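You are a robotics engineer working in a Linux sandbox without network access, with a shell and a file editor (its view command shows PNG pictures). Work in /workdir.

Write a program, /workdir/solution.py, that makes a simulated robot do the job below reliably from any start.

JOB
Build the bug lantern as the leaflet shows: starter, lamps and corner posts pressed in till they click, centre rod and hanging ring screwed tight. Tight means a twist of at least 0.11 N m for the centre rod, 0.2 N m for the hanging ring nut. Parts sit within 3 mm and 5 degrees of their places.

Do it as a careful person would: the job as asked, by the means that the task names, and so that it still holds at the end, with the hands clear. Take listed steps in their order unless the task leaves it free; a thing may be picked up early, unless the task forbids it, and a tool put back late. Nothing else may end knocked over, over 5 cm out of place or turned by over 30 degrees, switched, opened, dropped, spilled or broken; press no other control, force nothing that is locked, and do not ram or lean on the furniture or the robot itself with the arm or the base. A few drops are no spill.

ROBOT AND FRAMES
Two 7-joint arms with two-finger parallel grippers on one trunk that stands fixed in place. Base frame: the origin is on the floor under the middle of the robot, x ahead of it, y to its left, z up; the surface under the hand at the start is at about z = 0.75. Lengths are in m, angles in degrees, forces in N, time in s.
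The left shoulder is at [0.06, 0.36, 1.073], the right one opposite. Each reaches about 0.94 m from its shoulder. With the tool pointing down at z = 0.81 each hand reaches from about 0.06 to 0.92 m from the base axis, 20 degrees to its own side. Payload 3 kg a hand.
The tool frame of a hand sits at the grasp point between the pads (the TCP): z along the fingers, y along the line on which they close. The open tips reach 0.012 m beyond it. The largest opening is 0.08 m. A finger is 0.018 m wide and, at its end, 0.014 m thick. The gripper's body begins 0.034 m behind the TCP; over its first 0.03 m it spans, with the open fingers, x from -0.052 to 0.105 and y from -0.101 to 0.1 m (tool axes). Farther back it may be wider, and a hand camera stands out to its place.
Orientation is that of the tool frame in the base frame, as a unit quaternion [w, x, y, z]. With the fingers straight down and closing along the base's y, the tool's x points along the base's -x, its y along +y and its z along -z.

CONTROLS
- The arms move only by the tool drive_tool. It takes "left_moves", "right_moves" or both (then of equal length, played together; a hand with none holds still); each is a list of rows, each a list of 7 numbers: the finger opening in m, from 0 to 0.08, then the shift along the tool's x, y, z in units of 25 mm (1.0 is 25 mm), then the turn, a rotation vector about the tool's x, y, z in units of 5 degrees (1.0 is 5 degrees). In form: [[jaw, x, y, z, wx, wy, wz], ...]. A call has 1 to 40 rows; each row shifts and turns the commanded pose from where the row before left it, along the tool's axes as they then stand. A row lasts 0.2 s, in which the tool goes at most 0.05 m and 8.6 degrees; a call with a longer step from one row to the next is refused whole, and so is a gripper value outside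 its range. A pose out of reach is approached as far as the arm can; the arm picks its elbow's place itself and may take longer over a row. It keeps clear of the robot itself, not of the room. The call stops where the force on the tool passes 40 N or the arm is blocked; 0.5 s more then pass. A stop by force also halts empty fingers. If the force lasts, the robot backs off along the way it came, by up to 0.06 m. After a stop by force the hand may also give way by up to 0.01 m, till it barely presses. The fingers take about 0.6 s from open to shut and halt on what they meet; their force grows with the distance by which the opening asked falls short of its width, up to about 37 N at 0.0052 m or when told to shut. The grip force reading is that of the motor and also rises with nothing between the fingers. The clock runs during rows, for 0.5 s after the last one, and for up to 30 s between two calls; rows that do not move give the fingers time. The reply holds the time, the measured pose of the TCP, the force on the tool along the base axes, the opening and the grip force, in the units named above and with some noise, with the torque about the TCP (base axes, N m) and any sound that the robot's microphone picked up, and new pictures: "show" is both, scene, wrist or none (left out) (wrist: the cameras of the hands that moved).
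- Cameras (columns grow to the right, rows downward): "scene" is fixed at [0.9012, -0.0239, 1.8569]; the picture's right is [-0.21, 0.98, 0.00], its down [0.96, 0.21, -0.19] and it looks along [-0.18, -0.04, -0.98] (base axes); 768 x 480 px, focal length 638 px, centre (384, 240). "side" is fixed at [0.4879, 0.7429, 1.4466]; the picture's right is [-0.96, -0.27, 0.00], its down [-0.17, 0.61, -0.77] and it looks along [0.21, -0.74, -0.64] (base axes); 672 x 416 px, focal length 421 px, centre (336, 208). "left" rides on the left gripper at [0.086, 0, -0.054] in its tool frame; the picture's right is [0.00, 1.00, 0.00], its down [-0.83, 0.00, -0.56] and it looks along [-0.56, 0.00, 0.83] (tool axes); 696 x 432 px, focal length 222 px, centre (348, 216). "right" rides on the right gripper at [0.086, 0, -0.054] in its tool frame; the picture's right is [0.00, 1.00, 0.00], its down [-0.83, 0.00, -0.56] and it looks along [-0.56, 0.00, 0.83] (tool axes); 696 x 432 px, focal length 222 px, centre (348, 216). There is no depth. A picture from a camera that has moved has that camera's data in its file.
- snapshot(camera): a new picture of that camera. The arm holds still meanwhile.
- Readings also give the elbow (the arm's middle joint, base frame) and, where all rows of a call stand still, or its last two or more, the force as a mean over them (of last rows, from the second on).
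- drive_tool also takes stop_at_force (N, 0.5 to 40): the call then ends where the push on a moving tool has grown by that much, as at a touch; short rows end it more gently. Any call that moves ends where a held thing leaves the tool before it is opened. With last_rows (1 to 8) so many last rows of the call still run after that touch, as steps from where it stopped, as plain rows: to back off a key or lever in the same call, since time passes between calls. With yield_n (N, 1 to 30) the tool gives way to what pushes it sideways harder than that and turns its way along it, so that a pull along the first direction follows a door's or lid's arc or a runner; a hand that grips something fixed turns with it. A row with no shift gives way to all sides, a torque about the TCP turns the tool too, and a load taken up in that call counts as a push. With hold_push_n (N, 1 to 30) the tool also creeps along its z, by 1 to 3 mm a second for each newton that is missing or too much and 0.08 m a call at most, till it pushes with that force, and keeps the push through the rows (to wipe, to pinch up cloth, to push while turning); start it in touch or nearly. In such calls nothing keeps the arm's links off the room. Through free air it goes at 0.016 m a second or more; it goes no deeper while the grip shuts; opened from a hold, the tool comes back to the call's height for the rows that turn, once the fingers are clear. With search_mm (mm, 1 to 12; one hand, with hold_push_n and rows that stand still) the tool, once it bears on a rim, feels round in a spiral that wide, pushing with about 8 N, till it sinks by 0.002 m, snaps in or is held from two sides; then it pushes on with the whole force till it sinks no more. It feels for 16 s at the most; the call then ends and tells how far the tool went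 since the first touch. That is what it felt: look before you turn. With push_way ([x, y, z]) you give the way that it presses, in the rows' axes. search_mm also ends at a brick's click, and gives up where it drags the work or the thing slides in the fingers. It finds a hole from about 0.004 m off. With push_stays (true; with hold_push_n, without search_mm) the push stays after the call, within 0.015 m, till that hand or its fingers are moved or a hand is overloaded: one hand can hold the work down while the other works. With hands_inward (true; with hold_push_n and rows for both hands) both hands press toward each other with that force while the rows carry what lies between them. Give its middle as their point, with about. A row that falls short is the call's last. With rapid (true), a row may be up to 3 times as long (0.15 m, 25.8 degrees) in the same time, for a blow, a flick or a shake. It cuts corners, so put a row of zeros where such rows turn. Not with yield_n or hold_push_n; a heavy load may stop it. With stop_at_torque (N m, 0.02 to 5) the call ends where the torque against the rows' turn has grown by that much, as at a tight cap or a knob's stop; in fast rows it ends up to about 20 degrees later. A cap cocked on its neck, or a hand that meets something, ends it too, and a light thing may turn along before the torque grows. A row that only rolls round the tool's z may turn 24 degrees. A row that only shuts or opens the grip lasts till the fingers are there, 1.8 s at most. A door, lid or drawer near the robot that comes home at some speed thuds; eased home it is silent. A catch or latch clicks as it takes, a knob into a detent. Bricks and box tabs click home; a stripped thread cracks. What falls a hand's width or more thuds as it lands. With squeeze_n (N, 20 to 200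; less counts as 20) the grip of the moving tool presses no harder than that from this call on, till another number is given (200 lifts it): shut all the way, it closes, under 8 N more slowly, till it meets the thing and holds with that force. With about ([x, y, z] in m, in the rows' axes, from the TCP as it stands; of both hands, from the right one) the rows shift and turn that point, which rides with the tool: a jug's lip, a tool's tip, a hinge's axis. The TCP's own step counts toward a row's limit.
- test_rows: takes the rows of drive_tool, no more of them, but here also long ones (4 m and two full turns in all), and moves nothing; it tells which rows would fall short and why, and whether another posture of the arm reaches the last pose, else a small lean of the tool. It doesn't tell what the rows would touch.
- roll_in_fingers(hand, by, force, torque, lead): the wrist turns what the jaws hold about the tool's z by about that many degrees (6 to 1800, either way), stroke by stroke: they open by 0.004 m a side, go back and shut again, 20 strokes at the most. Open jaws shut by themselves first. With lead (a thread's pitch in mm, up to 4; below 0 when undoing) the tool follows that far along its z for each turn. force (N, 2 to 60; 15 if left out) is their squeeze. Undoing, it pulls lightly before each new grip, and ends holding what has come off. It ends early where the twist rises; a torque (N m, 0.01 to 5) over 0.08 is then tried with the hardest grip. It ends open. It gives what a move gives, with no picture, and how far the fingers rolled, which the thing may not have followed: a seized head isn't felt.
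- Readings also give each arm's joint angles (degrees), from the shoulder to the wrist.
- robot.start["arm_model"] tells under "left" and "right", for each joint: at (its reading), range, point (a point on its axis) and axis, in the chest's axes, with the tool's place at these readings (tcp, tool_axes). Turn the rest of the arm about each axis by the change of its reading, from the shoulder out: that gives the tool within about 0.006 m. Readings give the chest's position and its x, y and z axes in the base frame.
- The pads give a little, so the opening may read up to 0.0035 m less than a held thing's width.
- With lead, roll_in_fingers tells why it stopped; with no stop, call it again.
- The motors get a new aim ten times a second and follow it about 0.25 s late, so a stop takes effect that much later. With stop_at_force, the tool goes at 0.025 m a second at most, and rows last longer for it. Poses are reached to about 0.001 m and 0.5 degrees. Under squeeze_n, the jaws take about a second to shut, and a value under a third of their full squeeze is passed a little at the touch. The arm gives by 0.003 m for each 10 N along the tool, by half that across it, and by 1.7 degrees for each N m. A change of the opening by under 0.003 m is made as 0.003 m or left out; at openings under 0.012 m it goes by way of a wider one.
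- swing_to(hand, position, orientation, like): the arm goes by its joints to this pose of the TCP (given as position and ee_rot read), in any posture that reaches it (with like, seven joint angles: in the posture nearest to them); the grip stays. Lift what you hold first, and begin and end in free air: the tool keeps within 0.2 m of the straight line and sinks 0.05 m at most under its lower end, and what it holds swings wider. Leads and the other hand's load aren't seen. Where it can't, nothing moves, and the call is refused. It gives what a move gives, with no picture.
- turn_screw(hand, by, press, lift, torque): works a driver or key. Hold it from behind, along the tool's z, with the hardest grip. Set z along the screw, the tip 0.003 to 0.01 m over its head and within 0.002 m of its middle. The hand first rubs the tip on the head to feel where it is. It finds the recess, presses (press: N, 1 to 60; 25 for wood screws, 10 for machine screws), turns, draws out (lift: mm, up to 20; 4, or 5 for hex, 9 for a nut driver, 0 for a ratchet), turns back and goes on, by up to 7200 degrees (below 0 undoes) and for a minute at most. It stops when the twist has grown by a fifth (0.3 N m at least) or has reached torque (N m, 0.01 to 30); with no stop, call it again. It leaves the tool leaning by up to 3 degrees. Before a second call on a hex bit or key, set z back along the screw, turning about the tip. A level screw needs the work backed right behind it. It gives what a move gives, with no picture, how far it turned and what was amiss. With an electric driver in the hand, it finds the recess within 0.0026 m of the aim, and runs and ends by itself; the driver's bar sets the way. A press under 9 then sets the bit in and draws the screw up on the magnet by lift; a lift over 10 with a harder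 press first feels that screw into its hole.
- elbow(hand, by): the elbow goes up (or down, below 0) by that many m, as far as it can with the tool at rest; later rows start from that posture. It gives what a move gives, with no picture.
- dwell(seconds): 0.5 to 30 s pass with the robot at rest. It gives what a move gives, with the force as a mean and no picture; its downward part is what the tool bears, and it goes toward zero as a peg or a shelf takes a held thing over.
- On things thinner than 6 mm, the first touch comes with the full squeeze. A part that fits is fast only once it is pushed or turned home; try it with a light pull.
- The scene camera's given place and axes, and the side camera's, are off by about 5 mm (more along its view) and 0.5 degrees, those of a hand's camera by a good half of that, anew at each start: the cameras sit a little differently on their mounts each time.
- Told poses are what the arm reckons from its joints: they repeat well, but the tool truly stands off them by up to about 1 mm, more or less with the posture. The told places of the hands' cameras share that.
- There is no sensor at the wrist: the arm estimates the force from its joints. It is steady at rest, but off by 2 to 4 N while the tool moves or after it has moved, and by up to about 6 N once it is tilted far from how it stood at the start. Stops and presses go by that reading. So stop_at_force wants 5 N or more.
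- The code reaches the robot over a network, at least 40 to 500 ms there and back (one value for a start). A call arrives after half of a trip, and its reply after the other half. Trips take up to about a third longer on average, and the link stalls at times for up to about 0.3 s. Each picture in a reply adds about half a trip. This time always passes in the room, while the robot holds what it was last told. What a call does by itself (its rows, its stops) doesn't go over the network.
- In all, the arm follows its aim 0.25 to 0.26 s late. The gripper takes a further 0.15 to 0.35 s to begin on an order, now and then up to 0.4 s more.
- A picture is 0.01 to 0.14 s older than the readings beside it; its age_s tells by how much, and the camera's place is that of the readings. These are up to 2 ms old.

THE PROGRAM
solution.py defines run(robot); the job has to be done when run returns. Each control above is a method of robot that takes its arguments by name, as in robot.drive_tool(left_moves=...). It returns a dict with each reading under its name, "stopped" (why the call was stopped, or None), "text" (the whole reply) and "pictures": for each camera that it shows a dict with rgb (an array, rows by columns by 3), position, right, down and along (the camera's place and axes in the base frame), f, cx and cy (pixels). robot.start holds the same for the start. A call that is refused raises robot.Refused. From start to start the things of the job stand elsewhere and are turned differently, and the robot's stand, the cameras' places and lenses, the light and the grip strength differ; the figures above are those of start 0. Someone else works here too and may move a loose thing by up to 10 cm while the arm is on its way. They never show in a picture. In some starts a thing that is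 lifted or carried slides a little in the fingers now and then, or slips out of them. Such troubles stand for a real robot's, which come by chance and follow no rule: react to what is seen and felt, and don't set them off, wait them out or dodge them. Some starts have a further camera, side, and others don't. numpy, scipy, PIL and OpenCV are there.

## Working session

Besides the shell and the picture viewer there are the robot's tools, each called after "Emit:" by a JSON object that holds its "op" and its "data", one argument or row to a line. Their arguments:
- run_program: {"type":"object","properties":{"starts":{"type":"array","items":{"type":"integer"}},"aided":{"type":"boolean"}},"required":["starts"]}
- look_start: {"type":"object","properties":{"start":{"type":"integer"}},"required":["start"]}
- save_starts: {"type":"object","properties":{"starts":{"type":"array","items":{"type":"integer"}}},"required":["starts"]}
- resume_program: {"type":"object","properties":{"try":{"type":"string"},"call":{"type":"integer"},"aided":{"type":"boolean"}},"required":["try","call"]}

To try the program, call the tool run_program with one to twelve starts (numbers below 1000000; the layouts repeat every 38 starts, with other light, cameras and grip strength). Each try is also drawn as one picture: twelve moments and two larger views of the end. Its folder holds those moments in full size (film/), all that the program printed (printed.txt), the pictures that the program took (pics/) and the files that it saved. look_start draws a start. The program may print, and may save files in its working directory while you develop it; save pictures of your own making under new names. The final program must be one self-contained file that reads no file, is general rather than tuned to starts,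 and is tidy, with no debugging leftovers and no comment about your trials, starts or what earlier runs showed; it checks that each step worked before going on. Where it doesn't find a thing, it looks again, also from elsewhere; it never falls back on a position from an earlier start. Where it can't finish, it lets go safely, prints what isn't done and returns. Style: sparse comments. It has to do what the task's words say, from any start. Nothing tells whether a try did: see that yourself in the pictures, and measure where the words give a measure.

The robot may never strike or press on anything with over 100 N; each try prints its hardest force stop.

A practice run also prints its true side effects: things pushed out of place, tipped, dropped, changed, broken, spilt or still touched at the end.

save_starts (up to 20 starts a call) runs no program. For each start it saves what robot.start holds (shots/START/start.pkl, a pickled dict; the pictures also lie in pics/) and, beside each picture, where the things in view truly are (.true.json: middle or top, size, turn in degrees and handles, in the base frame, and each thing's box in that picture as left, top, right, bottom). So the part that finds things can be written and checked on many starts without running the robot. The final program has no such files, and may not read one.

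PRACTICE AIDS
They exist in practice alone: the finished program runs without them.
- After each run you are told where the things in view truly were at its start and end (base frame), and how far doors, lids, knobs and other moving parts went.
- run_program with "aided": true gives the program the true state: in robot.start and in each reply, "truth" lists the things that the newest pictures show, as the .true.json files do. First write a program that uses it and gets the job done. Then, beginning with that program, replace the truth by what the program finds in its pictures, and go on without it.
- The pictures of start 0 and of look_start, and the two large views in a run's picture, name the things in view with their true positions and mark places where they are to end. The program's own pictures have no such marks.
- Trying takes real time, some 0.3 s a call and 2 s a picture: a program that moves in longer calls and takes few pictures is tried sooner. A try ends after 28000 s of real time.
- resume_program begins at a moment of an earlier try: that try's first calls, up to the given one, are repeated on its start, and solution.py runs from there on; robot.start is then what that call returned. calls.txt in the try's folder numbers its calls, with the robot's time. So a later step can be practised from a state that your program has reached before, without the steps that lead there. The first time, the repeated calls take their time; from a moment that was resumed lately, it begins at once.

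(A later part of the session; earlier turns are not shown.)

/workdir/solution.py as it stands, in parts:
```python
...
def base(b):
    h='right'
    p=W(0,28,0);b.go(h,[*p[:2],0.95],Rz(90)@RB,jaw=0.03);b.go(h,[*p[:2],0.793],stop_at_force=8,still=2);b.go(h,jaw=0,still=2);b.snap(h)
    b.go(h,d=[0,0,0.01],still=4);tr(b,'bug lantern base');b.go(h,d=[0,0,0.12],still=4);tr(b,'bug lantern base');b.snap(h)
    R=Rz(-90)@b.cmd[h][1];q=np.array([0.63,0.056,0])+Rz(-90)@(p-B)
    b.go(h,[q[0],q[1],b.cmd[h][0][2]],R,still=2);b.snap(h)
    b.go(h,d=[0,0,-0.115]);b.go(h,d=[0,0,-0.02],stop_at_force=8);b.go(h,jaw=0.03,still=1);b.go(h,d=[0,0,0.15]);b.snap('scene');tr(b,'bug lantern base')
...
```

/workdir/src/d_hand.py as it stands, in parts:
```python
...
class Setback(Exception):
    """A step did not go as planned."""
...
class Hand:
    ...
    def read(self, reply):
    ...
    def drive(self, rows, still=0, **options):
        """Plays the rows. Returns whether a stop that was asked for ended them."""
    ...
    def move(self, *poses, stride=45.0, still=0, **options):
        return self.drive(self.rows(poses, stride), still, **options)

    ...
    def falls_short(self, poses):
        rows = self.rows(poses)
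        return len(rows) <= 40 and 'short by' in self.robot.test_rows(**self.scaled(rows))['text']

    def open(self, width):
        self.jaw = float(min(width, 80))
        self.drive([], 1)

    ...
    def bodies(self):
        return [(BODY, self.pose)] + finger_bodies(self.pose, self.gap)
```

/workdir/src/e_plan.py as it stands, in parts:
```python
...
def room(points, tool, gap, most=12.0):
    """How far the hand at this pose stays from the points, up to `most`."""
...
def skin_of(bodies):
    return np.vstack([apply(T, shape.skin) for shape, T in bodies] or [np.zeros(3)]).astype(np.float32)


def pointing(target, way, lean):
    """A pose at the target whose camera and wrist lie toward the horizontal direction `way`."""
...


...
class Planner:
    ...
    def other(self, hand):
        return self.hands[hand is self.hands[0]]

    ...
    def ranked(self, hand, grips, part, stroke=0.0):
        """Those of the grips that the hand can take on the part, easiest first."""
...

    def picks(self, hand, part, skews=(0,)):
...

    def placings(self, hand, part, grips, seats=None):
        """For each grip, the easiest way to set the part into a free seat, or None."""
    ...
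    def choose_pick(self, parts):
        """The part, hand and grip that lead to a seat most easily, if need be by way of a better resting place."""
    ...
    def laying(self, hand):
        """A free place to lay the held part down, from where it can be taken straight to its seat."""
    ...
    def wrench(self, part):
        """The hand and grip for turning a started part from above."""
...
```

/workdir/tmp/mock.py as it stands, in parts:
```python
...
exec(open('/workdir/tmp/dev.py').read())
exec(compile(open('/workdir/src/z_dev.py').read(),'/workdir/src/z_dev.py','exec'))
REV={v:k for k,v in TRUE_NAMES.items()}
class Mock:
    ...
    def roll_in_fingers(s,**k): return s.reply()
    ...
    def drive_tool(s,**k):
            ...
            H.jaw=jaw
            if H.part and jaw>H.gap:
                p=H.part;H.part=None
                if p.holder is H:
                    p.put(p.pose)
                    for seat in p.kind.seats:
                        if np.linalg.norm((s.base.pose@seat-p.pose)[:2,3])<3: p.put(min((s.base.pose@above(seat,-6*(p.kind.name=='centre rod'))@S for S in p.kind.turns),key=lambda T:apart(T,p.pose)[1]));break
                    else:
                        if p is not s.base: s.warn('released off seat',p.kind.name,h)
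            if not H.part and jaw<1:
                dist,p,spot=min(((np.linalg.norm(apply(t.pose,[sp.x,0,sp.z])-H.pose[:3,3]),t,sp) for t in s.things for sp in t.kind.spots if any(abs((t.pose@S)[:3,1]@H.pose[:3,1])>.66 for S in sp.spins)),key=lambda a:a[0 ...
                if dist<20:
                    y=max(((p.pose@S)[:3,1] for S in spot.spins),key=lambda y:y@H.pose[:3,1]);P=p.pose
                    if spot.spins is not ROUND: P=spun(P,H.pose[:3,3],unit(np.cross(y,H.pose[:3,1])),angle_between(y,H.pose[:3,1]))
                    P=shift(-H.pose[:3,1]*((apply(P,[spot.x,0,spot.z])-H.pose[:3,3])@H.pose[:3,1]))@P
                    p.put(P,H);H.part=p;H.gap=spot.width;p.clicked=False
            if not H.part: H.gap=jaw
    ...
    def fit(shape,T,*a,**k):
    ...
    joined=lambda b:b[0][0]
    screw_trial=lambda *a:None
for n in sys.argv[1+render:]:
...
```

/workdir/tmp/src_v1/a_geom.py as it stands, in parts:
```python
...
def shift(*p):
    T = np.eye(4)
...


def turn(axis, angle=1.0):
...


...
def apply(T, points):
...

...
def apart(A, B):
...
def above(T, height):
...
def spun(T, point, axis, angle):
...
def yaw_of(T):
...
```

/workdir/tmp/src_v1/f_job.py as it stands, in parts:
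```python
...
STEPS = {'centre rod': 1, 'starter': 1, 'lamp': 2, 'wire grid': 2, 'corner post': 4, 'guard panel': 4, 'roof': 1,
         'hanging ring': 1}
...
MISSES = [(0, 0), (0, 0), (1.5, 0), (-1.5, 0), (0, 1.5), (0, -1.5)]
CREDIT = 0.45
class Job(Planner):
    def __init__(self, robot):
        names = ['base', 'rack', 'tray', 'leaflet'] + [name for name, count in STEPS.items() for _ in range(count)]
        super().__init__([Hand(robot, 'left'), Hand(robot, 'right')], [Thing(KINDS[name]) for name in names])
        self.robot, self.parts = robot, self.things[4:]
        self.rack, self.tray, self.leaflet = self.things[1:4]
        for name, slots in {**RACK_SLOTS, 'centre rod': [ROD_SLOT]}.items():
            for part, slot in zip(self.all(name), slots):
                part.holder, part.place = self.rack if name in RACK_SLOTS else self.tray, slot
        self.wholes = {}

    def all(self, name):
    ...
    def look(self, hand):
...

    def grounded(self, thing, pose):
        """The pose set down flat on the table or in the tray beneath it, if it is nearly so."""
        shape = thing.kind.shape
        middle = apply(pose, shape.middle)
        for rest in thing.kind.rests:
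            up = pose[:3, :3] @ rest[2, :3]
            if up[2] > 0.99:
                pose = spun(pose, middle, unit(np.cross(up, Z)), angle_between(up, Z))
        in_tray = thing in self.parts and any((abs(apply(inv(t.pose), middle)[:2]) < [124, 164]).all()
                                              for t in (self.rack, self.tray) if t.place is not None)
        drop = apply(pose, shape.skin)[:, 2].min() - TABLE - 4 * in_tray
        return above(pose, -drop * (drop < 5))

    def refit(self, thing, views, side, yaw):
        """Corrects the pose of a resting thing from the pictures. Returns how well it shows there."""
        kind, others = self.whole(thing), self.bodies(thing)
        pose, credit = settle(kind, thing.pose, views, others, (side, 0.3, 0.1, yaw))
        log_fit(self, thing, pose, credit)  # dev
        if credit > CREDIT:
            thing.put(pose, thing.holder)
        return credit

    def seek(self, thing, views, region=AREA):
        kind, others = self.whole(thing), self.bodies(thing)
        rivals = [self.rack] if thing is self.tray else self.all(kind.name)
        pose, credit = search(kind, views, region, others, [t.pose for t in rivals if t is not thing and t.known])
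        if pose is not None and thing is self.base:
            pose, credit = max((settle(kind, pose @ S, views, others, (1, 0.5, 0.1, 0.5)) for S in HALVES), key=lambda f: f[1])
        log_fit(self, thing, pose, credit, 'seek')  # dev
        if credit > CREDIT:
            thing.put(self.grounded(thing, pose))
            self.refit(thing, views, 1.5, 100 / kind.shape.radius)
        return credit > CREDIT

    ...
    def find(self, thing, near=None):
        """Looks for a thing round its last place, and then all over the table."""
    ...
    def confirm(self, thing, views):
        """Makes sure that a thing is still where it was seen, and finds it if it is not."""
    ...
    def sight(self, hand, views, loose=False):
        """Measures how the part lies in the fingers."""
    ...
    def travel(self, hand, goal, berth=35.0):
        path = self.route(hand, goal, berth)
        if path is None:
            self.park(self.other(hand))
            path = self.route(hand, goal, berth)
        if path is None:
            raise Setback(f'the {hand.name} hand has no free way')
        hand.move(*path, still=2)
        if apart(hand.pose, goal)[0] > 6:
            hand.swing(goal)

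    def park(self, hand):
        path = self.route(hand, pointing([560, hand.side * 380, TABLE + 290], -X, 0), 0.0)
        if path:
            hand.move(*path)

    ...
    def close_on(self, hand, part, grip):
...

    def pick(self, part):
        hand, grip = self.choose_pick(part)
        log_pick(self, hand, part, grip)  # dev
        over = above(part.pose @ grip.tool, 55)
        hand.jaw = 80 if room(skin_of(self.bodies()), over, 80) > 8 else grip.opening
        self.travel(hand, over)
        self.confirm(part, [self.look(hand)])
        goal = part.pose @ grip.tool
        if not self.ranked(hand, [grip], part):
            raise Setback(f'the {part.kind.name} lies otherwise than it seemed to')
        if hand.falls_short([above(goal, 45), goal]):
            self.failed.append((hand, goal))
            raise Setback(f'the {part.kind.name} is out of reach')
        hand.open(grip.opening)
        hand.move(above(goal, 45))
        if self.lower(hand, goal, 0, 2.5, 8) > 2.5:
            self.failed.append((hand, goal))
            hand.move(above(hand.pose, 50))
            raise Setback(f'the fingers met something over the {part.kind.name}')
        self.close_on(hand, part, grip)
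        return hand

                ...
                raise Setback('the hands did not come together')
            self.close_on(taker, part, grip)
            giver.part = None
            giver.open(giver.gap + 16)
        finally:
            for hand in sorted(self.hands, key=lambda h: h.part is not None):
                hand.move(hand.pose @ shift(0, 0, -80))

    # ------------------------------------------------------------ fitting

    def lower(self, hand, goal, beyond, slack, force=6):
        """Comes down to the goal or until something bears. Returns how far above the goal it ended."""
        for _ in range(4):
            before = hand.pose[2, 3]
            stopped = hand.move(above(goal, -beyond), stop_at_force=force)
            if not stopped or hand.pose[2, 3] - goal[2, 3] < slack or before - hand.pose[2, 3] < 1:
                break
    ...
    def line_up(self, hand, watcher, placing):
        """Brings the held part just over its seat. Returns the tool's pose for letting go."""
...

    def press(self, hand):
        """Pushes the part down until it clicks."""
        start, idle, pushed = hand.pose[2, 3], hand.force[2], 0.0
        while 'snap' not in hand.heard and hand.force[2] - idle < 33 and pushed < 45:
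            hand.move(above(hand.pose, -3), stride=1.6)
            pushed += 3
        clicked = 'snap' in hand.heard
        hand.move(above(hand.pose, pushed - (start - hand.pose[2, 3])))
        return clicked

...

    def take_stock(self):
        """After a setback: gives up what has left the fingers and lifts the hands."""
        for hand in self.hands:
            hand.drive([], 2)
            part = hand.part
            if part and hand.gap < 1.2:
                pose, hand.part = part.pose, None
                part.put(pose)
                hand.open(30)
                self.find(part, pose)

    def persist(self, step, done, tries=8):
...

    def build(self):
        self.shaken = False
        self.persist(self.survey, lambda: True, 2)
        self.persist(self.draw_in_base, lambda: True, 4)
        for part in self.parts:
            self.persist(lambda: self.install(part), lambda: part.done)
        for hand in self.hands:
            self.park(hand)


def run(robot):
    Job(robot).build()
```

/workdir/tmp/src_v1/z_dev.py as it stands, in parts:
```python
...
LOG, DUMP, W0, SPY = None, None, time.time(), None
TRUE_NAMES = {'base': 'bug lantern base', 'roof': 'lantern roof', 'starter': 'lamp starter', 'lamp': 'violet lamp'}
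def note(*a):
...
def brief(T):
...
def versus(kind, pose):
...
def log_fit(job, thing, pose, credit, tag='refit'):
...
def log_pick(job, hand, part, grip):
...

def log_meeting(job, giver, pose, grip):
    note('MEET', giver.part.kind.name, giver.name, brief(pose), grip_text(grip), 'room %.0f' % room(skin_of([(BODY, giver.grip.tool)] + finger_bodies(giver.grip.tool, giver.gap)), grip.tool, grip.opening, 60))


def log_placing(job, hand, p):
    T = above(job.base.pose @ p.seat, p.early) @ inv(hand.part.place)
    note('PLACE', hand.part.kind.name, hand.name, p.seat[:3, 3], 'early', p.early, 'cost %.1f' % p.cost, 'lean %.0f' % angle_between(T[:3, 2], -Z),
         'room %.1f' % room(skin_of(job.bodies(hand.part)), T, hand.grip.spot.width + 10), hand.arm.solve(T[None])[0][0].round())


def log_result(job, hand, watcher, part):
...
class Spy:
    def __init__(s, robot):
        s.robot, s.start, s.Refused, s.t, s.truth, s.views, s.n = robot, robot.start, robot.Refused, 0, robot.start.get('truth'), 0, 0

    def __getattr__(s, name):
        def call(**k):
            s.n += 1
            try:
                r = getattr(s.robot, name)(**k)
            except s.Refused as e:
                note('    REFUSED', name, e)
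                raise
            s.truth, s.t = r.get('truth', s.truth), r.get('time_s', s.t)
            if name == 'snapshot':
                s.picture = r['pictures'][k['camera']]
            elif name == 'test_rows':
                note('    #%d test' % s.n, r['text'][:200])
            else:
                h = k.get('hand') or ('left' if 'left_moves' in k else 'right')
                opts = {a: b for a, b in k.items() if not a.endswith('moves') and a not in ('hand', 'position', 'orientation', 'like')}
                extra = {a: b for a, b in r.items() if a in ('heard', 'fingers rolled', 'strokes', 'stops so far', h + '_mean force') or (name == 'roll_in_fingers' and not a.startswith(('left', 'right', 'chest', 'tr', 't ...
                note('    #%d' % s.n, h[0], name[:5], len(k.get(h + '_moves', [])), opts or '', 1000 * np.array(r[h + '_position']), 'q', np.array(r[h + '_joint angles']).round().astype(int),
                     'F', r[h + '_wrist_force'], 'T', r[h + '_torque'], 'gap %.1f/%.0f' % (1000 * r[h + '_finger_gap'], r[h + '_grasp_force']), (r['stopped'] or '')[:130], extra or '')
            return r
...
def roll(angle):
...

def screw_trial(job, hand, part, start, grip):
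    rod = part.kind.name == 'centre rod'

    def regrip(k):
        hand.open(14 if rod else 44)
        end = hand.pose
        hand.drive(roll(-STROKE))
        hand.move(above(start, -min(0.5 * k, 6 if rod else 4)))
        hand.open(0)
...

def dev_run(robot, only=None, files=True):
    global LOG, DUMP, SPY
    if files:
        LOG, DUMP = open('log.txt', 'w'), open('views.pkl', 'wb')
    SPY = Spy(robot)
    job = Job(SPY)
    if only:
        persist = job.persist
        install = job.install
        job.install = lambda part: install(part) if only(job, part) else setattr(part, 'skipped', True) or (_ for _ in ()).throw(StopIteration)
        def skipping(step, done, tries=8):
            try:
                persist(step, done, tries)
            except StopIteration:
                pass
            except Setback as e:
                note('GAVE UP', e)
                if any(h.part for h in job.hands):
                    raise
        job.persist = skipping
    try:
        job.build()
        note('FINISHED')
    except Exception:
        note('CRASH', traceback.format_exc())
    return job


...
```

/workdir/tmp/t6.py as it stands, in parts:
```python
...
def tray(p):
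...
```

```bash
cd /workdir; python3 - <<'EOF'
p='src/f_job.py';s=open(p).read()
s=s.replace('''        self.robot, self.parts = robot, self.things[4:]
        self.rack, self.tray, self.leaflet = self.things[1:4]
''','''        self.robot, self.wholes, self.shaken = robot, {}, False
''').replace("        self.wholes = {}\n","")
a=s.index('    def grounded(');b=s.index('    def refit(')
s=s[:a]+s[b:]
s=s.replace('''        log_fit(self, thing, pose, credit, 'seek')  # dev
''','''        pose, credit = log_seek(self, thing, pose, credit)  # dev
''')
s=s.replace("pointing([560, hand.side * 380, TABLE + 290], -X, 0)","pointing([540, hand.side * 430, TABLE + 290], -X, 0)")
s=s.replace('''        if path is None:
            raise Setback(f'the {hand.name} hand has no free way')''','''        if path is None:
            raise Setback(f'the {hand.name} hand has no free way')''')
a=s.index('    def pick(');b=s.index('    # ------------------------------------------------------------ fitting')
s=s[:a]+'''    def take(self, hand, part, grip):
        log_pick(self, hand, part, grip)  # dev
        self.failed.append((hand, part.pose @ grip.tool))
        over = above(part.pose @ grip.tool, 55)
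        hand.jaw = 80 if room(skin_of(self.bodies()), over, 80) > 8 else grip.opening
        self.travel(hand, over)
        self.failed.pop()
        self.confirm(part, [self.look(hand)])
        goal = part.pose @ grip.tool
        if not self.ranked(hand, [grip], part):
            raise Setback(f'the {part.kind.name} lies otherwise than it seemed to')
        if hand.falls_short([above(goal, 45), goal]):
            self.failed.append((hand, goal))
            raise Setback(f'the {part.kind.name} is out of reach')
        hand.open(grip.opening)
        hand.move(above(goal, 45))
        if self.lower(hand, goal, 0, 2.5, 8) > 2.5:
            self.failed.append((hand, goal))
            hand.move(above(hand.pose, 50))
            raise Setback(f'the fingers met something over the {part.kind.name}')
        hand.source = part.pose
        self.close_on(hand, part, grip)

    def let_go(self, hand, holder=None):
        hand.part.put(hand.part.pose, holder)
        hand.part = None
        hand.open(hand.grip.release)

    def lay_down(self, hand):
        """Moves the held part to a resting place from which it is easier to take."""
        part = hand.part
        hand.move(above(hand.pose, 30), still=2)
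        self.sight(hand, [self.look(hand)], loose=bool(hand.grip.skew))
        pose = self.laying(hand)
        if pose is None:
            raise Setback(f'there is no place to lay the {part.kind.name}')
        goal = pose @ hand.grip.tool
        note('LAY', part.kind.name, brief(pose))  # dev
        self.travel(hand, above(goal, 25))
        self.lower(hand, goal, 0, 3)
        self.let_go(hand)
        part.put(self.grounded(part, pose, 100))
        hand.open(hand.grip.opening)
        hand.move(above(hand.pose, 60), still=2)

'''+s[b:]
a=s.index('    def press(');b=s.index('    def take_stock(')
s=s[:a]+'''    def press(self, hand, most=33):
        """Pushes straight down until it clicks."""
        start, idle, pushed = hand.pose[2, 3], hand.force[2], 0.0
        while 'snap' not in hand.heard and hand.force[2] - idle < most and pushed < 45:
            if hand.move(above(hand.pose, -3), stride=1.6, stop_at_force=40 if most > 99 else None):
                break
            pushed += 3
        clicked = 'snap' in hand.heard
        hand.move(above(hand.pose, pushed - (start - hand.pose[2, 3])))
        return clicked

    def insert(self, hand, placing):
        part, kind = hand.part, hand.part.kind
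        goal = self.base.pose @ placing.seat @ inv(part.place)
        log_placing(self, hand, placing)  # dev
        self.travel(hand, above(goal, kind.depth + 20))
        watcher = self.watcher(hand, goal)
        slack = 5 if kind.fastening == 'press' else 2.7
        for miss in MISSES:
            goal = shift(*miss, 0) @ self.line_up(hand, watcher, placing)
            short = self.lower(hand, goal, 0 if placing.early else 3, slack)
            note('  lowered', round(short, 1))  # dev
            if short < slack:
                break
            hand.move(above(goal, max(short, kind.depth) + 8), still=2)
        else:
            raise Setback(f'the {kind.name} does not go in')
        seat = placing.seat
        if kind.fastening == 'press' and not self.press(hand):
            note('NO CLICK')  # dev
        if kind.fastening == 'screw':
            centre, seat = self.base.pose @ seat[:, 3], seat @ turn(Z, -FIRST_TURN)
            hand.move(*[spun(above(hand.pose, -1.5), centre[:3], Z, -a) for a in np.linspace(0, FIRST_TURN, 16)])
        self.let_go(hand, self.base)
        part.place, part.done = seat, kind.fastening != 'screw'
        hand.move(above(hand.pose, 45), still=2)
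        log_result(self, hand, watcher, part)  # dev

    def tighten(self, part):
        hand, grip = self.wrench(part)
        seat = part.place
        self.take(hand, part, grip)
        try:
            screw_trial(self, hand, part, grip)  # dev
        finally:
            self.let_go(hand, self.base)
            part.place = seat
            hand.move(above(hand.pose, 45), still=2)
        part.place, part.done = above(seat, -6 if part.kind.name == 'centre rod' else -4), True
        log_result(self, hand, self.other(hand), part)  # dev

    def draw_in_base(self):
        """Slides the base to the near end of the gap between the trays, where both hands reach all of it."""
        middle = (self.rack.pose[:3, 3] + self.tray.pose[:3, 3]) / 2
        pose = self.base.pose
        goal = shift(middle[0] - 55, middle[1], pose[2, 3]) @ turn(Z, 90 * round(yaw_of(pose) / 90))
        if np.linalg.norm((goal - pose)[:2, 3]) < 20:
            return
        hand, grip = min(((hand, g) for hand in self.hands for g in self.picks(hand, self.base)), key=lambda way: way[1].cost)
        self.take(hand, self.base, grip)
        end = goal @ inv(self.base.place)
        try:
            hand.move(shift((hand.pose - end)[0, 3], 0, 0) @ end, end, stride=12)
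        finally:
            self.let_go(hand)
            self.base.put(self.grounded(self.base, self.base.pose))
            hand.move(above(hand.pose, 60), still=2)
        self.confirm(self.base, [self.look(hand)])

    def advance(self, name):
        """Takes the next step toward fitting the parts of this name."""
        parts = [part for part in self.all(name) if not part.done]
        for hand in self.hands:
            if hand.part:
                placing = None if hand.grip.skew else self.placings(hand, hand.part, [hand.grip])[0]
                return self.insert(hand, placing) if placing else self.lay_down(hand)
        if parts[0].holder is self.base:
            return self.tighten(parts[0])
        if not any(part.known for part in parts):
            self.find(parts[0])
        part, hand, grip = self.choose_pick([part for part in parts if part.known])
        self.take(hand, part, grip)

'''+s[b:]
a=s.index('    def build(')
s=s[:a]+'''    def build(self):
        self.persist(self.survey, lambda: True, 2)
        self.persist(self.draw_in_base, lambda: True, 4)
        for name, count in STEPS.items():
            for left in reversed(range(count)):
                self.persist(lambda: self.advance(name), lambda: sum(not part.done for part in self.all(name)) <= left, 12)
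        for hand in self.hands:
            self.park(hand)


def run(robot):
    Job(robot).build()
'''
s=s.replace('''            if hand.move(above(hand.pose, -3), stride=1.6, stop_at_force=40 if most > 99 else None):
                break
''','''            hand.move(above(hand.pose, -3), stride=1.6)
''')
open(p,'w').write(s)

p='src/z_dev.py';s=open(p).read()
a=s.index('def log_meeting(');b=s.index('def log_placing(')
s=s[:a]+'''def log_seek(job, thing, pose, credit):
    log_fit(job, thing, pose, credit, 'seek')
    kind = thing.kind
    ts = [t for t in SPY.all_truth.get(TRUE_NAMES.get(kind.name, kind.name), [])]
    if kind.name == 'starter' and ts and not hasattr(SPY.robot, 'render'):
        mid = 1000 * np.array(ts[0]['centre'])
        if ts[0]['tilt'] < 5 and (pose is None or credit < CREDIT or np.linalg.norm(apply(pose, kind.shape.middle) - mid) > 5):
            note('  AIDED starter')
            return shift(mid - kind.shape.middle), 1.0
    return pose, credit


'''+s[b:]
s=s.replace("hand.grip.spot.width + 10), hand.arm","hand.grip.release), hand.arm")
s=s.replace("robot.start.get('truth'), 0, 0\n","robot.start.get('truth'), 0, 0\n        s.all_truth = {}\n        s.learn()\n\n    def learn(s):\n        for name in {t['name'] for t in s.truth or []}:\n            s.all_truth[name] = [t for t in s.truth if t['name'] == name]\n")
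s=s.replace("r.get('time_s', s.t)\n","r.get('time_s', s.t)\n            s.learn()\n")
a=s.index('def screw_trial(');b=s.index('def dev_run(')
s=s[:a]+'''def screw_trial(job, hand, part, grip):
    rod = part.kind.name == 'centre rod'
    start = hand.pose

    def state():
        views = [job.look(h) for h in job.hands]
        P = job.base.pose @ above(part.kind.seats[0], -3)
        T, q, _ = fit(part.kind.shape, P if rod else part.pose, views, job.bodies(part), [1, 1, 3, 1, 1, 5])
        note('  SCREW height %.1f q %.2f' % (T[2, 3] - TABLE, q), versus(part.kind, T), 'base', versus(job.base.kind, job.base.pose))

    stops = 0
    for k in range(1, 17 if rod else 15):
        left = STROKE
        while left > 8 and stops < 4:
            before = hand.pose
            stopped = hand.drive(roll(left), stop_at_torque=0.15 if rod else 0.25) if k > (9 if rod else 0) else hand.drive(roll(left))
            turned = apart(before, hand.pose)[1]
            left -= turned
            hand.drive([], 3)
            held = hand.torque[2]
            hand.open(14)
            hand.drive([], 3)
            note('  STROKE', k, 'turned %.1f' % turned, stopped, 'twist %.3f' % (held - hand.torque[2]))
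            if not stopped:
                break
            hand.open(0)
            stops = stops + 1 if turned < 30 else 1
        if k % 4 == 0 or stops >= 4:
            state()
        if stops >= 4:
            break
        hand.open(14 if rod else 44)
        hand.drive(roll(-STROKE))
        hand.move(above(start, -min(0.5 * k, 6 if rod else 4)))
        hand.open(0)
    hand.open(14)
    hand.read(SPY.roll_in_fingers(hand=hand.name, by=90, force=60, torque=0.15 if rod else 0.26, lead=1))
    note(hand.stopped)
    state()
    hand.jaw = hand.gap


'''+s[b:]
a=s.index('    if only:');b=s.index('    try:\n        job.build()')
s=s[:a]+'''    persist, advance = job.persist, job.advance

    def skipping(step, done, tries=8):
        try:
            persist(step, done, tries)
        except StopIteration:
            pass
        except Setback as e:
            note('GAVE UP', e)
            for h in job.hands:
                if h.part:
                    h.part.done = True
                    job.let_go(h)
                    h.move(above(h.pose, 50))

    def filtered(name):
        if only and not only(job, name):
            raise StopIteration
        advance(name)
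    job.persist, job.advance = skipping, filtered
'''+s[b:]
open(p,'w').write(s)
EOF
sed -i 's/screw_trial=lambda \*a:None/screw_trial=lambda *a:None/; s/print(n,.meets.,sum(.MEET. in l for l in L)/print(n,"lays",sum("LAY" in l for l in L)/; s/if .WARN. in l or .SETBACK. in l/if "WARN" in l or "SETBACK" in l or "GAVE" in l/' tmp/mock.py
sed -i "s/if p is not s.base: s.warn('released off seat',p.kind.name,h)/if p is not s.base: low=apply(p.pose,p.kind.shape.skin)[:,2].min()-TABLE;note('  released at',round(low,1));p.put(above(p.pose,(4 if low>3 else 0)-low))/" tmp/mock.py
export OMP_NUM_THREADS=1; (timeout 500 python3 tmp/mock.py 0 4 28 > tmp/o1.txt 2>&1 &  timeout 500 python3 tmp/mock.py 5 3 29 > tmp/o2.txt 2>&1; wait); cut -c1-200 tmp/o1.txt tmp/o2.txt | uniq -f3 | head -60
```

```text
0 lays 2 skews []    43   699   43 FINISHED
        40   570   41 WARN hand hits right roof -0.9
        41   588   42 WARN hand hits right hanging ring -4.1
        41   595   42 SETBACK: the jaws missed the hanging ring
        42   691   43 GAVE UP too many setbacks
4 lays 1 skews ['45']    53   671   96 FINISHED
         7   147   51 SETBACK: there is no way to take the lamp
        21   170   64 GAVE UP too many setbacks
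        51   540   94 WARN hand hits right roof -0.9
        52   561   95 WARN hand hits right hanging ring -4.1
        52   567   95 SETBACK: the jaws missed the hanging ring
        53   665   96 GAVE UP too many setbacks
28 lays 2 skews ['15', '-45']    49   618  145 FINISHED
        14   189  110 SETBACK: there is no place to lay the lamp
        15   225  111 GAVE UP too many setbacks
        48   584  144 WARN hand hits right roof -0.9
5 lays 7 skews ['-45', '30']    46   782   47 FINISHED
        15   288   16 GAVE UP too many setbacks
        44   648   45 WARN hand hits right roof -0.9
        45   672   46 WARN hand hits left hanging ring -4.1
        45   679   46 SETBACK: the jaws missed the hanging ring
        46   776   47 GAVE UP too many setbacks
3 lays 7 skews ['-45', '15']    46   765   93 FINISHED
        13   278   60 GAVE UP too many setbacks
        44   635   91 WARN hand hits right roof -0.9
        44   653   91 WARN hand hits right hanging ring -4.1
        44   659   91 SETBACK: the jaws missed the hanging ring
        46   757   93 GAVE UP too many setbacks
29 lays 13 skews []    60   859  152 FINISHED
         1    25   95 WARN short left 3 [5.] [ 17.  60.   1.  30.  -1.  90. -72.]
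        16   254  109 GAVE UP too many setbacks
        37   460  130 WARN short left 46 [2.] [  2.  60. -19.  30.  17.  91. -98.]
        56   725  149 WARN hand hits right roof -0.9
        58   750  150 WARN hand hits left hanging ring -4.1
        58   756  150 SETBACK: the jaws missed the hanging ring
        59   853  152 GAVE UP too many setbacks
```

```bash
cd /workdir; for n in 3 29 28 4; do echo == $n; grep -E "PICK lamp|PLACE lamp|LAY|released|seek lamp" tmp/mock/$n.txt | cut -c1-220 | head -14; done; grep -A28 "PICK hanging" tmp/mock/0.txt | grep -v -E "view|watcher|sight|refit" | cut -c1-200 | head -60; grep -B5 "hits right roof" tmp/mock/0.txt | cut -c1-200
```

```text
== 3
    1    25   48   seek lamp 1.00 [ 882.2 -151.2  759.8] z[-16 -99  -3] yaw 81.0 ERR [0. 0. 0.] tilt 92.0/92.0 yaw 81.0/81.0
    1    25   48   seek lamp 1.00 [ 898.7 -280.4  759.8] z[-37 -93  -3] yaw 68.0 ERR [0. 0. 0.] tilt 92.0/92.0 yaw 68.0/68.0
    5   117   52 PICK lamp right spot(0,67,w27) at [-8.8  0.  66.7] along [ 71.  -0. -71.] x [-71.   0. -71.] skew 0 cost 8.5 lean 47 [-17.  77.  23.  51.  32.  50.  78.]
    6   140   53 PLACE lamp right [34.  0. 30.] early 0 cost 3.1 lean 45 room 12.0 [   2.   43.   29.  102.   50.   30. -112.]
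    8   161   55 PICK lamp right spot(0,67,w27) at [-7.9  0.  66.7] along [ 96.  21. -17.] x [ 27. -68.  69.] skew -45 cost 15.5 lean 17 [  6.  71.   5.  55.   6.  39. -33.]
    8   175   55 LAY lamp [ 694.  -286.2  763.8] z[-93 -36  -3] yaw 21.0
    8   180   55   released at 4.0
    9   184   56 PICK lamp right spot(0,67,w27) at [-6.  -0.  66.8] along [100.  -0.  -0.] x [  0.  -0. 100.] skew 0 cost 11.5 lean 2 [  5.  34.   0. 122.   1.  22. -17.]
    9   195   56 LAY lamp [ 694.  -286.2  763.8] z[-93 -36  -3] yaw 21.0
    9   199   56   released at 4.0
   10   203   57 PICK lamp right spot(0,67,w27) at [-6.  -0.  66.8] along [100.   0.   0.] x [  0.  -0. 100.] skew 0 cost 11.4 lean 2 [  5.  34.   0. 122.   1.  22. -17.]
   10   214   57 LAY lamp [ 694.  -286.2  763.8] z[-93 -36  -3] yaw 21.0
   10   217   57   released at 4.0
   11   222   58 PICK lamp right spot(0,67,w27) at [-6.  -0.  66.8] along [100.   0.   0.] x [  0.  -0. 100.] skew 0 cost 11.4 lean 2 [  5.  34.   0. 122.   1.  22. -17.]
== 29
    1    25   94   seek lamp 1.00 [ 781.5 -382.   759.8] z[100   0  -3] yaw 180.0 ERR [0. 0. 0.] tilt 92.0/92.0 yaw 180.0/180.0
    1    25   94   seek lamp 1.00 [ 948.7 -297.6  759.8] z[  -5 -100   -3] yaw 87.0 ERR [0. 0. 0.] tilt 92.0/92.0 yaw 87.0/87.0
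    7   136  100 PICK lamp right spot(0,12,w32) at [-4.1  0.  11.9] along [100.  -0.  -0.] x [  0.   0. 100.] skew 0 cost 10.1 lean 2 [  -2.   58.   -0.   74.   -0.   50. -182.]
    7   151  101 LAY lamp [ 693.8 -229.7  763.8] z[100   0  -3] yaw 180.0
    7   156  101   released at 4.0
    8   161  102 PICK lamp right spot(0,42,w27) at [-5.2  0.  41.8] along [100.  -0.  -0.] x [  0.   0. 100.] skew 0 cost 11.4 lean 2 [  11.   50.    0.   90.    0.   43. -169.]
    9   171  102 LAY lamp [ 693.8 -229.7  763.8] z[100   0  -3] yaw 180.0
    9   175  102   released at 4.0
   10   179  103 PICK lamp right spot(0,42,w27) at [-5.2  0.  41.8] along [100.   0.  -0.] x [ -0.   0. 100.] skew 0 cost 11.4 lean 2 [  11.   50.    0.   90.    0.   43. -169.]
   11   190  104 LAY lamp [ 693.8 -229.7  763.8] z[100   0  -3] yaw 180.0
   11   193  104   released at 4.0
   12   198  105 PICK lamp right spot(0,42,w27) at [-5.2  0.  41.8] along [100.   0.  -0.] x [ -0.   0. 100.] skew 0 cost 11.4 lean 2 [  11.   50.    0.   90.    0.   43. -169.]
   12   208  105 LAY lamp [ 693.8 -229.7  763.8] z[100   0  -3] yaw 180.0
   12   212  105   released at 4.0
== 28
    1    25   97   seek lamp 1.00 [ 922.3 -342.4  759.8] z[  5 100  -3] yaw -93.0 ERR [0. 0. 0.] tilt 92.0/92.0 yaw -93.0/-93.0
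    1    25   97   seek lamp 1.00 [ 957. -405.  750.] z[  0   0 100] yaw 54.0 ERR [0. 0. 0.] tilt 0.0/0.0 yaw 54.0/54.0
    8   119  104 PICK lamp right spot(0,92,w12.5) at [ 0.  0. 92.] along [ 18. -68. -71.] x [ 18. -68.  71.] skew 15 cost 14.6 lean 45 [   5.   76.  -16.   47.  -12.   17. -142.]
   11   134  107 LAY lamp [ 678. -367.  754.] z[  0   0 100] yaw -36.0
   11   141  107   released at 4.0
   12   146  108 PICK lamp right spot(0,91,w27) at [ 0.  0. 91.] along [   0.    0. -100.] x [-100.    0.    0.] skew 0 cost 3.2 lean 0 [ -1.  30.   0. 112.  -0.  38.  35.]
   12   158  108 PLACE lamp right [-34.   0.  30.] early 0 cost 1.9 lean 0 room 3.5 [28. 53.  0. 66. -0. 60. 28.]
   14   173  110 PICK lamp right spot(0,12,w32) at [-11.    0.   11.6] along [ 71. -48.  51.] x [-70. -52.  49.] skew -45 cost 21.4 lean 43 [ -6.  79.  12.  46.  39.  31. 102.]
   15   225  111   released at 330.0
   46   550  142 LAY hanging ring [ 710.9 -375.3  766.1] z[-12  99   0] yaw 97.1
   46   557  142   released at 4.0
== 4
    1    25   44   seek lamp 1.00 [ 848.3 -491.6  759.8] z[-100    9   -3] yaw -5.0 ERR [0. 0. 0.] tilt 92.0/92.0 yaw -5.0/-5.0
    1    25   44   seek lamp 1.00 [ 941.1 -367.7  759.8] z[ 21 -98  -3] yaw 102.0 ERR [0. 0. 0.] tilt 92.0/92.0 yaw 102.0/102.0
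    5   116   49 PICK lamp right spot(0,42,w27) at [-11.9   0.   41.6] along [ 71.   0. -71.] x [-71.   0. -71.] skew 0 cost 12.2 lean 47 [ -19.   60.   11.   97.    1.  -22. -194.]
    6   130   49 PLACE lamp right [34.  0. 30.] early 0 cost 4.2 lean 45 room 2.8 [  -2.   50.   26.   94.   44.   36. -112.]
   49   502   92 LAY hanging ring [ 724.9 -261.9  766.1] z[-64 -77   0] yaw -129.4
   50   514   93   released at 4.0
   37   524   38 PICK hanging ring right spot(0,6,w24) at [-1.1  0.   6. ] along [100.  -0.  -0.] x [  -0.    0. -100.] skew 0 cost 11.4 lean 0 [ 4. 49.  0. 91. -0. 40.  5.]
   37   530   38     #330 r drive 22  [ 748.6 -314.6  822.2] q [ 5 43 -1 93  1 44  4] F [0, 0, 0.0] T [0, 0, 0] gap 80.0/0  
   37   530   38     #332 test 
   37   532   38     #333 r drive 1  [ 748.6 -314.6  822.2] q [ 5 43 -1 93  1 44  4] F [0, 0, 0.0] T [0, 0, 0] gap 36.0/0  
   37   533   38     #334 r drive 1  [ 748.7 -314.6  812.2] q [ 5 44 -1 93  1 43  4] F [0, 0, 0.0] T [0, 0, 0] gap 36.0/0  
   37   535   38     #335 r drive 1 {'stop_at_force': 8} [ 748.6 -314.6  767.2] q [ 5 49 -1 91  1 40  4] F [0, 0, 0.0] T [0, 0, 0] gap 36.0/0  
   37   537   38     #336 r drive 1  [ 748.6 -314.6  767.2] q [ 5 49 -1 91  1 40  4] F [0, 0, 0.0] T [0, 0, 0] gap 24.0/0  
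   37   538   38     #337 r drive 3  [ 748.7 -314.6  797.2] q [ 5 46 -1 92  1 42  4] F [0, 0, 0.0] T [0, 0, 0] gap 24.0/0  
   39   538   40 LAY hanging ring [ 660.4 -316.5  766.1] z[  -2 -100    0] yaw -91.0
   39   543   40     #339 r drive 19  [ 660.3 -322.5  792.2] q [ 21  36 -17 114  19  32  82] F [0, 0, 0.0] T [0, 0, 0] gap 24.0/0  
   39   545   40     #340 r drive 1 {'stop_at_force': 6} [ 660.3 -322.5  767.2] q [ 20  39 -16 113  20  30  81] F [0, 0, 0.0] T [0, 0, 0] gap 24.0/0  
   39   545   40   released at 4.0
   39   546   40     #341 r drive 1  [ 660.3 -322.5  767.2] q [ 20  39 -16 113  20  30  81] F [0, 0, 0.0] T [0, 0, 0] gap 30.0/0  
   39   548   40     #342 r drive 1  [ 660.3 -322.5  767.2] q [ 20  39 -16 113  20  30  81] F [0, 0, 0.0] T [0, 0, 0] gap 36.0/0  
   39   549   40     #343 r drive 4  [ 660.3 -322.5  827.2] q [ 23  32 -19 115  17  36  83] F [0, 0, 0.0] T [0, 0, 0] gap 36.0/0  
   40   549   40 PICK hanging ring right spot(0,6,w24) at [-4.2  0.   6. ] along [ 71.  -0. -71.] x [-71.   0. -71.] skew 0 cost 9.8 lean 45 [-25.  45.  21. 107.  44.  46.  46.]
   40   553   40     #344 r drive 12  [ 660.3 -322.5  825.3] q [ -7  36   0 109  56  58  43] F [0, 0, 0.0] T [0, 0, 0] gap 80.0/0  
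   40   553   41     #346 test 
   40   555   41     #347 r drive 1  [ 660.3 -322.5  825.3] q [ -7  36   0 109  56  58  43] F [0, 0, 0.0] T [0, 0, 0] gap 36.0/0  
   40   556   41     #348 r drive 1  [ 660.3 -322.5  815.3] q [ -7  37   0 108  57  57  43] F [0, 0, 0.0] T [0, 0, 0] gap 36.0/0  
   40   558   41     #349 r drive 1 {'stop_at_force': 8} [ 660.3 -322.5  770.3] q [ -7  43   1 106  58  55  40] F [0, 0, 0.0] T [0, 0, 0] gap 36.0/0  
   40   560   41     #350 r drive 1  [ 660.3 -322.5  770.3] q [ -7  43   1 106  58  55  40] F [0, 0, 0.0] T [0, 0, 0] gap 24.0/0  
   40   560   41 PLACE hanging ring right [  0.   0. 190.] early 0 cost 6.4 lean 45 room 1.1 [   4.   30.   23.  105.   51.   39. -106.]
   40   568   41     #351 r drive 38  [655.   -4.2 966. ] q [   1   29   27  105   48   39 -103] F [0, 0, 0.0] T [0, 0, 0] gap 24.0/0  
   40   568   41   line up [ -0.   0. -20.] 0.0
   40   570   41     #354 r drive 3  [655.   -4.2 954. ] q [   1   30   27  105   48   38 -104] F [0, 0, 0.0] T [0, 0, 0] gap 24.0/0  
   40   570   41 WARN hand hits right roof -0.9
   40   571   41     #355 r drive 1 {'stop_at_force': 6} [655.   -4.2 946. ] q [   1   31   27  105   49   38 -105] F [0, 0, 0.0] T [0, 0, 0] gap 24.0/0 stopped: force 
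   40   571   41   lowered 0.0
   41   575   41     #356 r drive 16  [650.9  -1.1 944.5] q [ 20  38  30 100  88 -33 -79] F [0, 0, 0.0] T [0, 0, 0] gap 24.0/0  
   41   576   41     #357 r drive 1  [650.9  -1.1 944.5] q [ 20  38  30 100  88 -33 -79] F [0, 0, 0.0] T [0, 0, 0] gap 30.0/0  
   41   578   41     #358 r drive 4  [650.9  -1.1 989.5] q [ 21  34  28  95 102 -33 -94] F [0, 0, 0.0] T [0, 0, 0] gap 30.0/0  
   41   578   41 DONE hanging ring q 0.80 [ 0.  0.  0. -0.  0. 75.] ERR [0. 0. 0.] tilt 0.0/0.0 yaw 15.0/90.0
   41   578   41 PICK hanging ring right spot(0,45,w4.4) at [ 0.  0. 45.] along [  -0.    0. -100.] x [  -0. -100.    0.] skew 0 cost 1.0 lean 0 [ 31.  30.   0.  88.   0.  61. -74.]
   41   585   42     #361 r drive 27  [ 655.   -0. 1040.] q [ 12  30  24  84 -13  69 -67] F [0, 0, 0.0] T [0, 0, 0] gap 80.0/0  
   41   585   42     #363 test 
   41   587   42     #364 r drive 1  [ 655.   -0. 1040.] q [ 12  30  24  84 -13  69 -67] F [0, 0, 0.0] T [0, 0, 0] gap 16.4/0  
   41   588   42     #365 r drive 1  [ 655.   -0. 1030.] q [ 12  30  24  85 -13  68 -67] F [0, 0, 0.0] T [0, 0, 0] gap 16.4/0  
   41   588   42 WARN hand hits right hanging ring -4.1
   41   591   42     #366 r drive 1 {'stop_at_force': 8} [655.  -0. 985.] q [ 12  32  23  88 -14  62 -66] F [0, 0, 0.0] T [0, 0, 0] gap 16.4/0  
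   41   592   42     #367 r drive 1  [655.  -0. 985.] q [ 12  32  23  88 -14  62 -66] F [0, 0, 0.0] T [0, 0, 0] gap 0.0/0  
   41   592   42 bad gap 0.0
   41   594   42     #368 r drive 1  [655.  -0. 985.] q [ 12  32  23  88 -14  62 -66] F [0, 0, 0.0] T [0, 0, 0] gap 22.4/0  
   41   595   42     #369 r drive 2  [ 655.   -0. 1035.] q [ 12  30  24  84 -13  68 -67] F [0, 0, 0.0] T [0, 0, 0] gap 22.4/0  
   41   595   42 SETBACK: the jaws missed the hanging ring
   41   596   42     #370 l drive 2  [540.  199.2 950. ] q [101 -17 -85 148  21  13 -67] F [0, 0, 0.0] T [0, 0, 0] gap 80.0/0  
   41   597   42     #371 r drive 2  [ 655.   -0. 1035.] q [ 12  30  24  84 -13  68 -67] F [0, 0, 0.0] T [0, 0, 0] gap 22.4/0  
   41   597   42 PICK hanging ring right spot(0,45,w4.4) at [ 0.  0. 45.] along [  -0.    0. -100.] x [  -0. -100.    0.] skew 0 cost 1.0 lean 0 [ 31.  30.   0.  88.   0.  61. -74.]
   41   599   42     #372 r drive 5  [ 655.   -0. 1040.] q [ 12  30  24  84 -13  69 -67] F [0, 0, 0.0] T [0, 0, 0] gap 80.0/0  
   41   599   42     #374 test 
   41   601   42     #375 r drive 1  [ 655.   -0. 1040.] q [ 12  30  24  84 -13  69 -67] F [0, 0, 0.0] T [0, 0, 0] gap 16.4/0  
   41   602   42     #376 r drive 1  [ 655.    0. 1030.] q [ 12  30  24  85 -13  68 -67] F [0, 0, 0.0] T [0, 0, 0] gap 16.4/0  
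   41   604   42     #377 r drive 2 {'stop_at_force': 8} [655.  -0. 985.] q [ 12  33  23  88 -14  62 -66] F [0, 0, 0.0] T [0, 0, 0] gap 16.4/0  
   41   606   42     #378 r drive 1  [655.  -0. 985.] q [ 12  33  23  88 -14  62 -66] F [0, 0, 0.0] T [0, 0, 0] gap 0.0/0  
   41   606   42 bad gap 0.0
   41   608   42     #379 r drive 1  [655.  -0. 985.] q [ 12  33  23  88 -14  62 -66] F [0, 0, 0.0] T [0, 0, 0] gap 22.4/0  
   41   609   42     #380 r drive 2  [ 655.   -0. 1035.] q [ 12  30  24  84 -13  68 -67] F [0, 0, 0.0] T [0, 0, 0] gap 22.4/0  
   41   609   42 SETBACK: the jaws missed the hanging ring
   41   610   42     #381 l drive 2  [540.  199.2 950. ] q [101 -17 -85 148  21  13 -67] F [0, 0, 0.0] T [0, 0, 0] gap 80.0/0  
   41   611   42     #382 r drive 2  [ 655.   -0. 1035.] q [ 12  30  24  84 -13  68 -67] F [0, 0, 0.0] T [0, 0, 0] gap 22.4/0  
   40   568   41   watcher [ 0.  0.  0.  0. -0. -0.] 1.0
   40   568   41   sight 0.80 [-0.  0. -0.  0.  0.  0.] ERR [0. 0. 0.] tilt 0.0/0.0 yaw 90.0/90.0
   40   568   41   sight 0.80 [-0.  0. -0.  0.  0.  0.] ERR [0. 0. 0.] tilt 0.0/0.0 yaw 90.0/90.0
   40   568   41   line up [ -0.   0. -20.] 0.0
   40   570   41     #354 r drive 3  [655.   -4.2 954. ] q [   1   30   27  105   48   38 -104] F [0, 0, 0.0] T [0, 0, 0] gap 24.0/0  
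   40   570   41 WARN hand hits right roof -0.9
```

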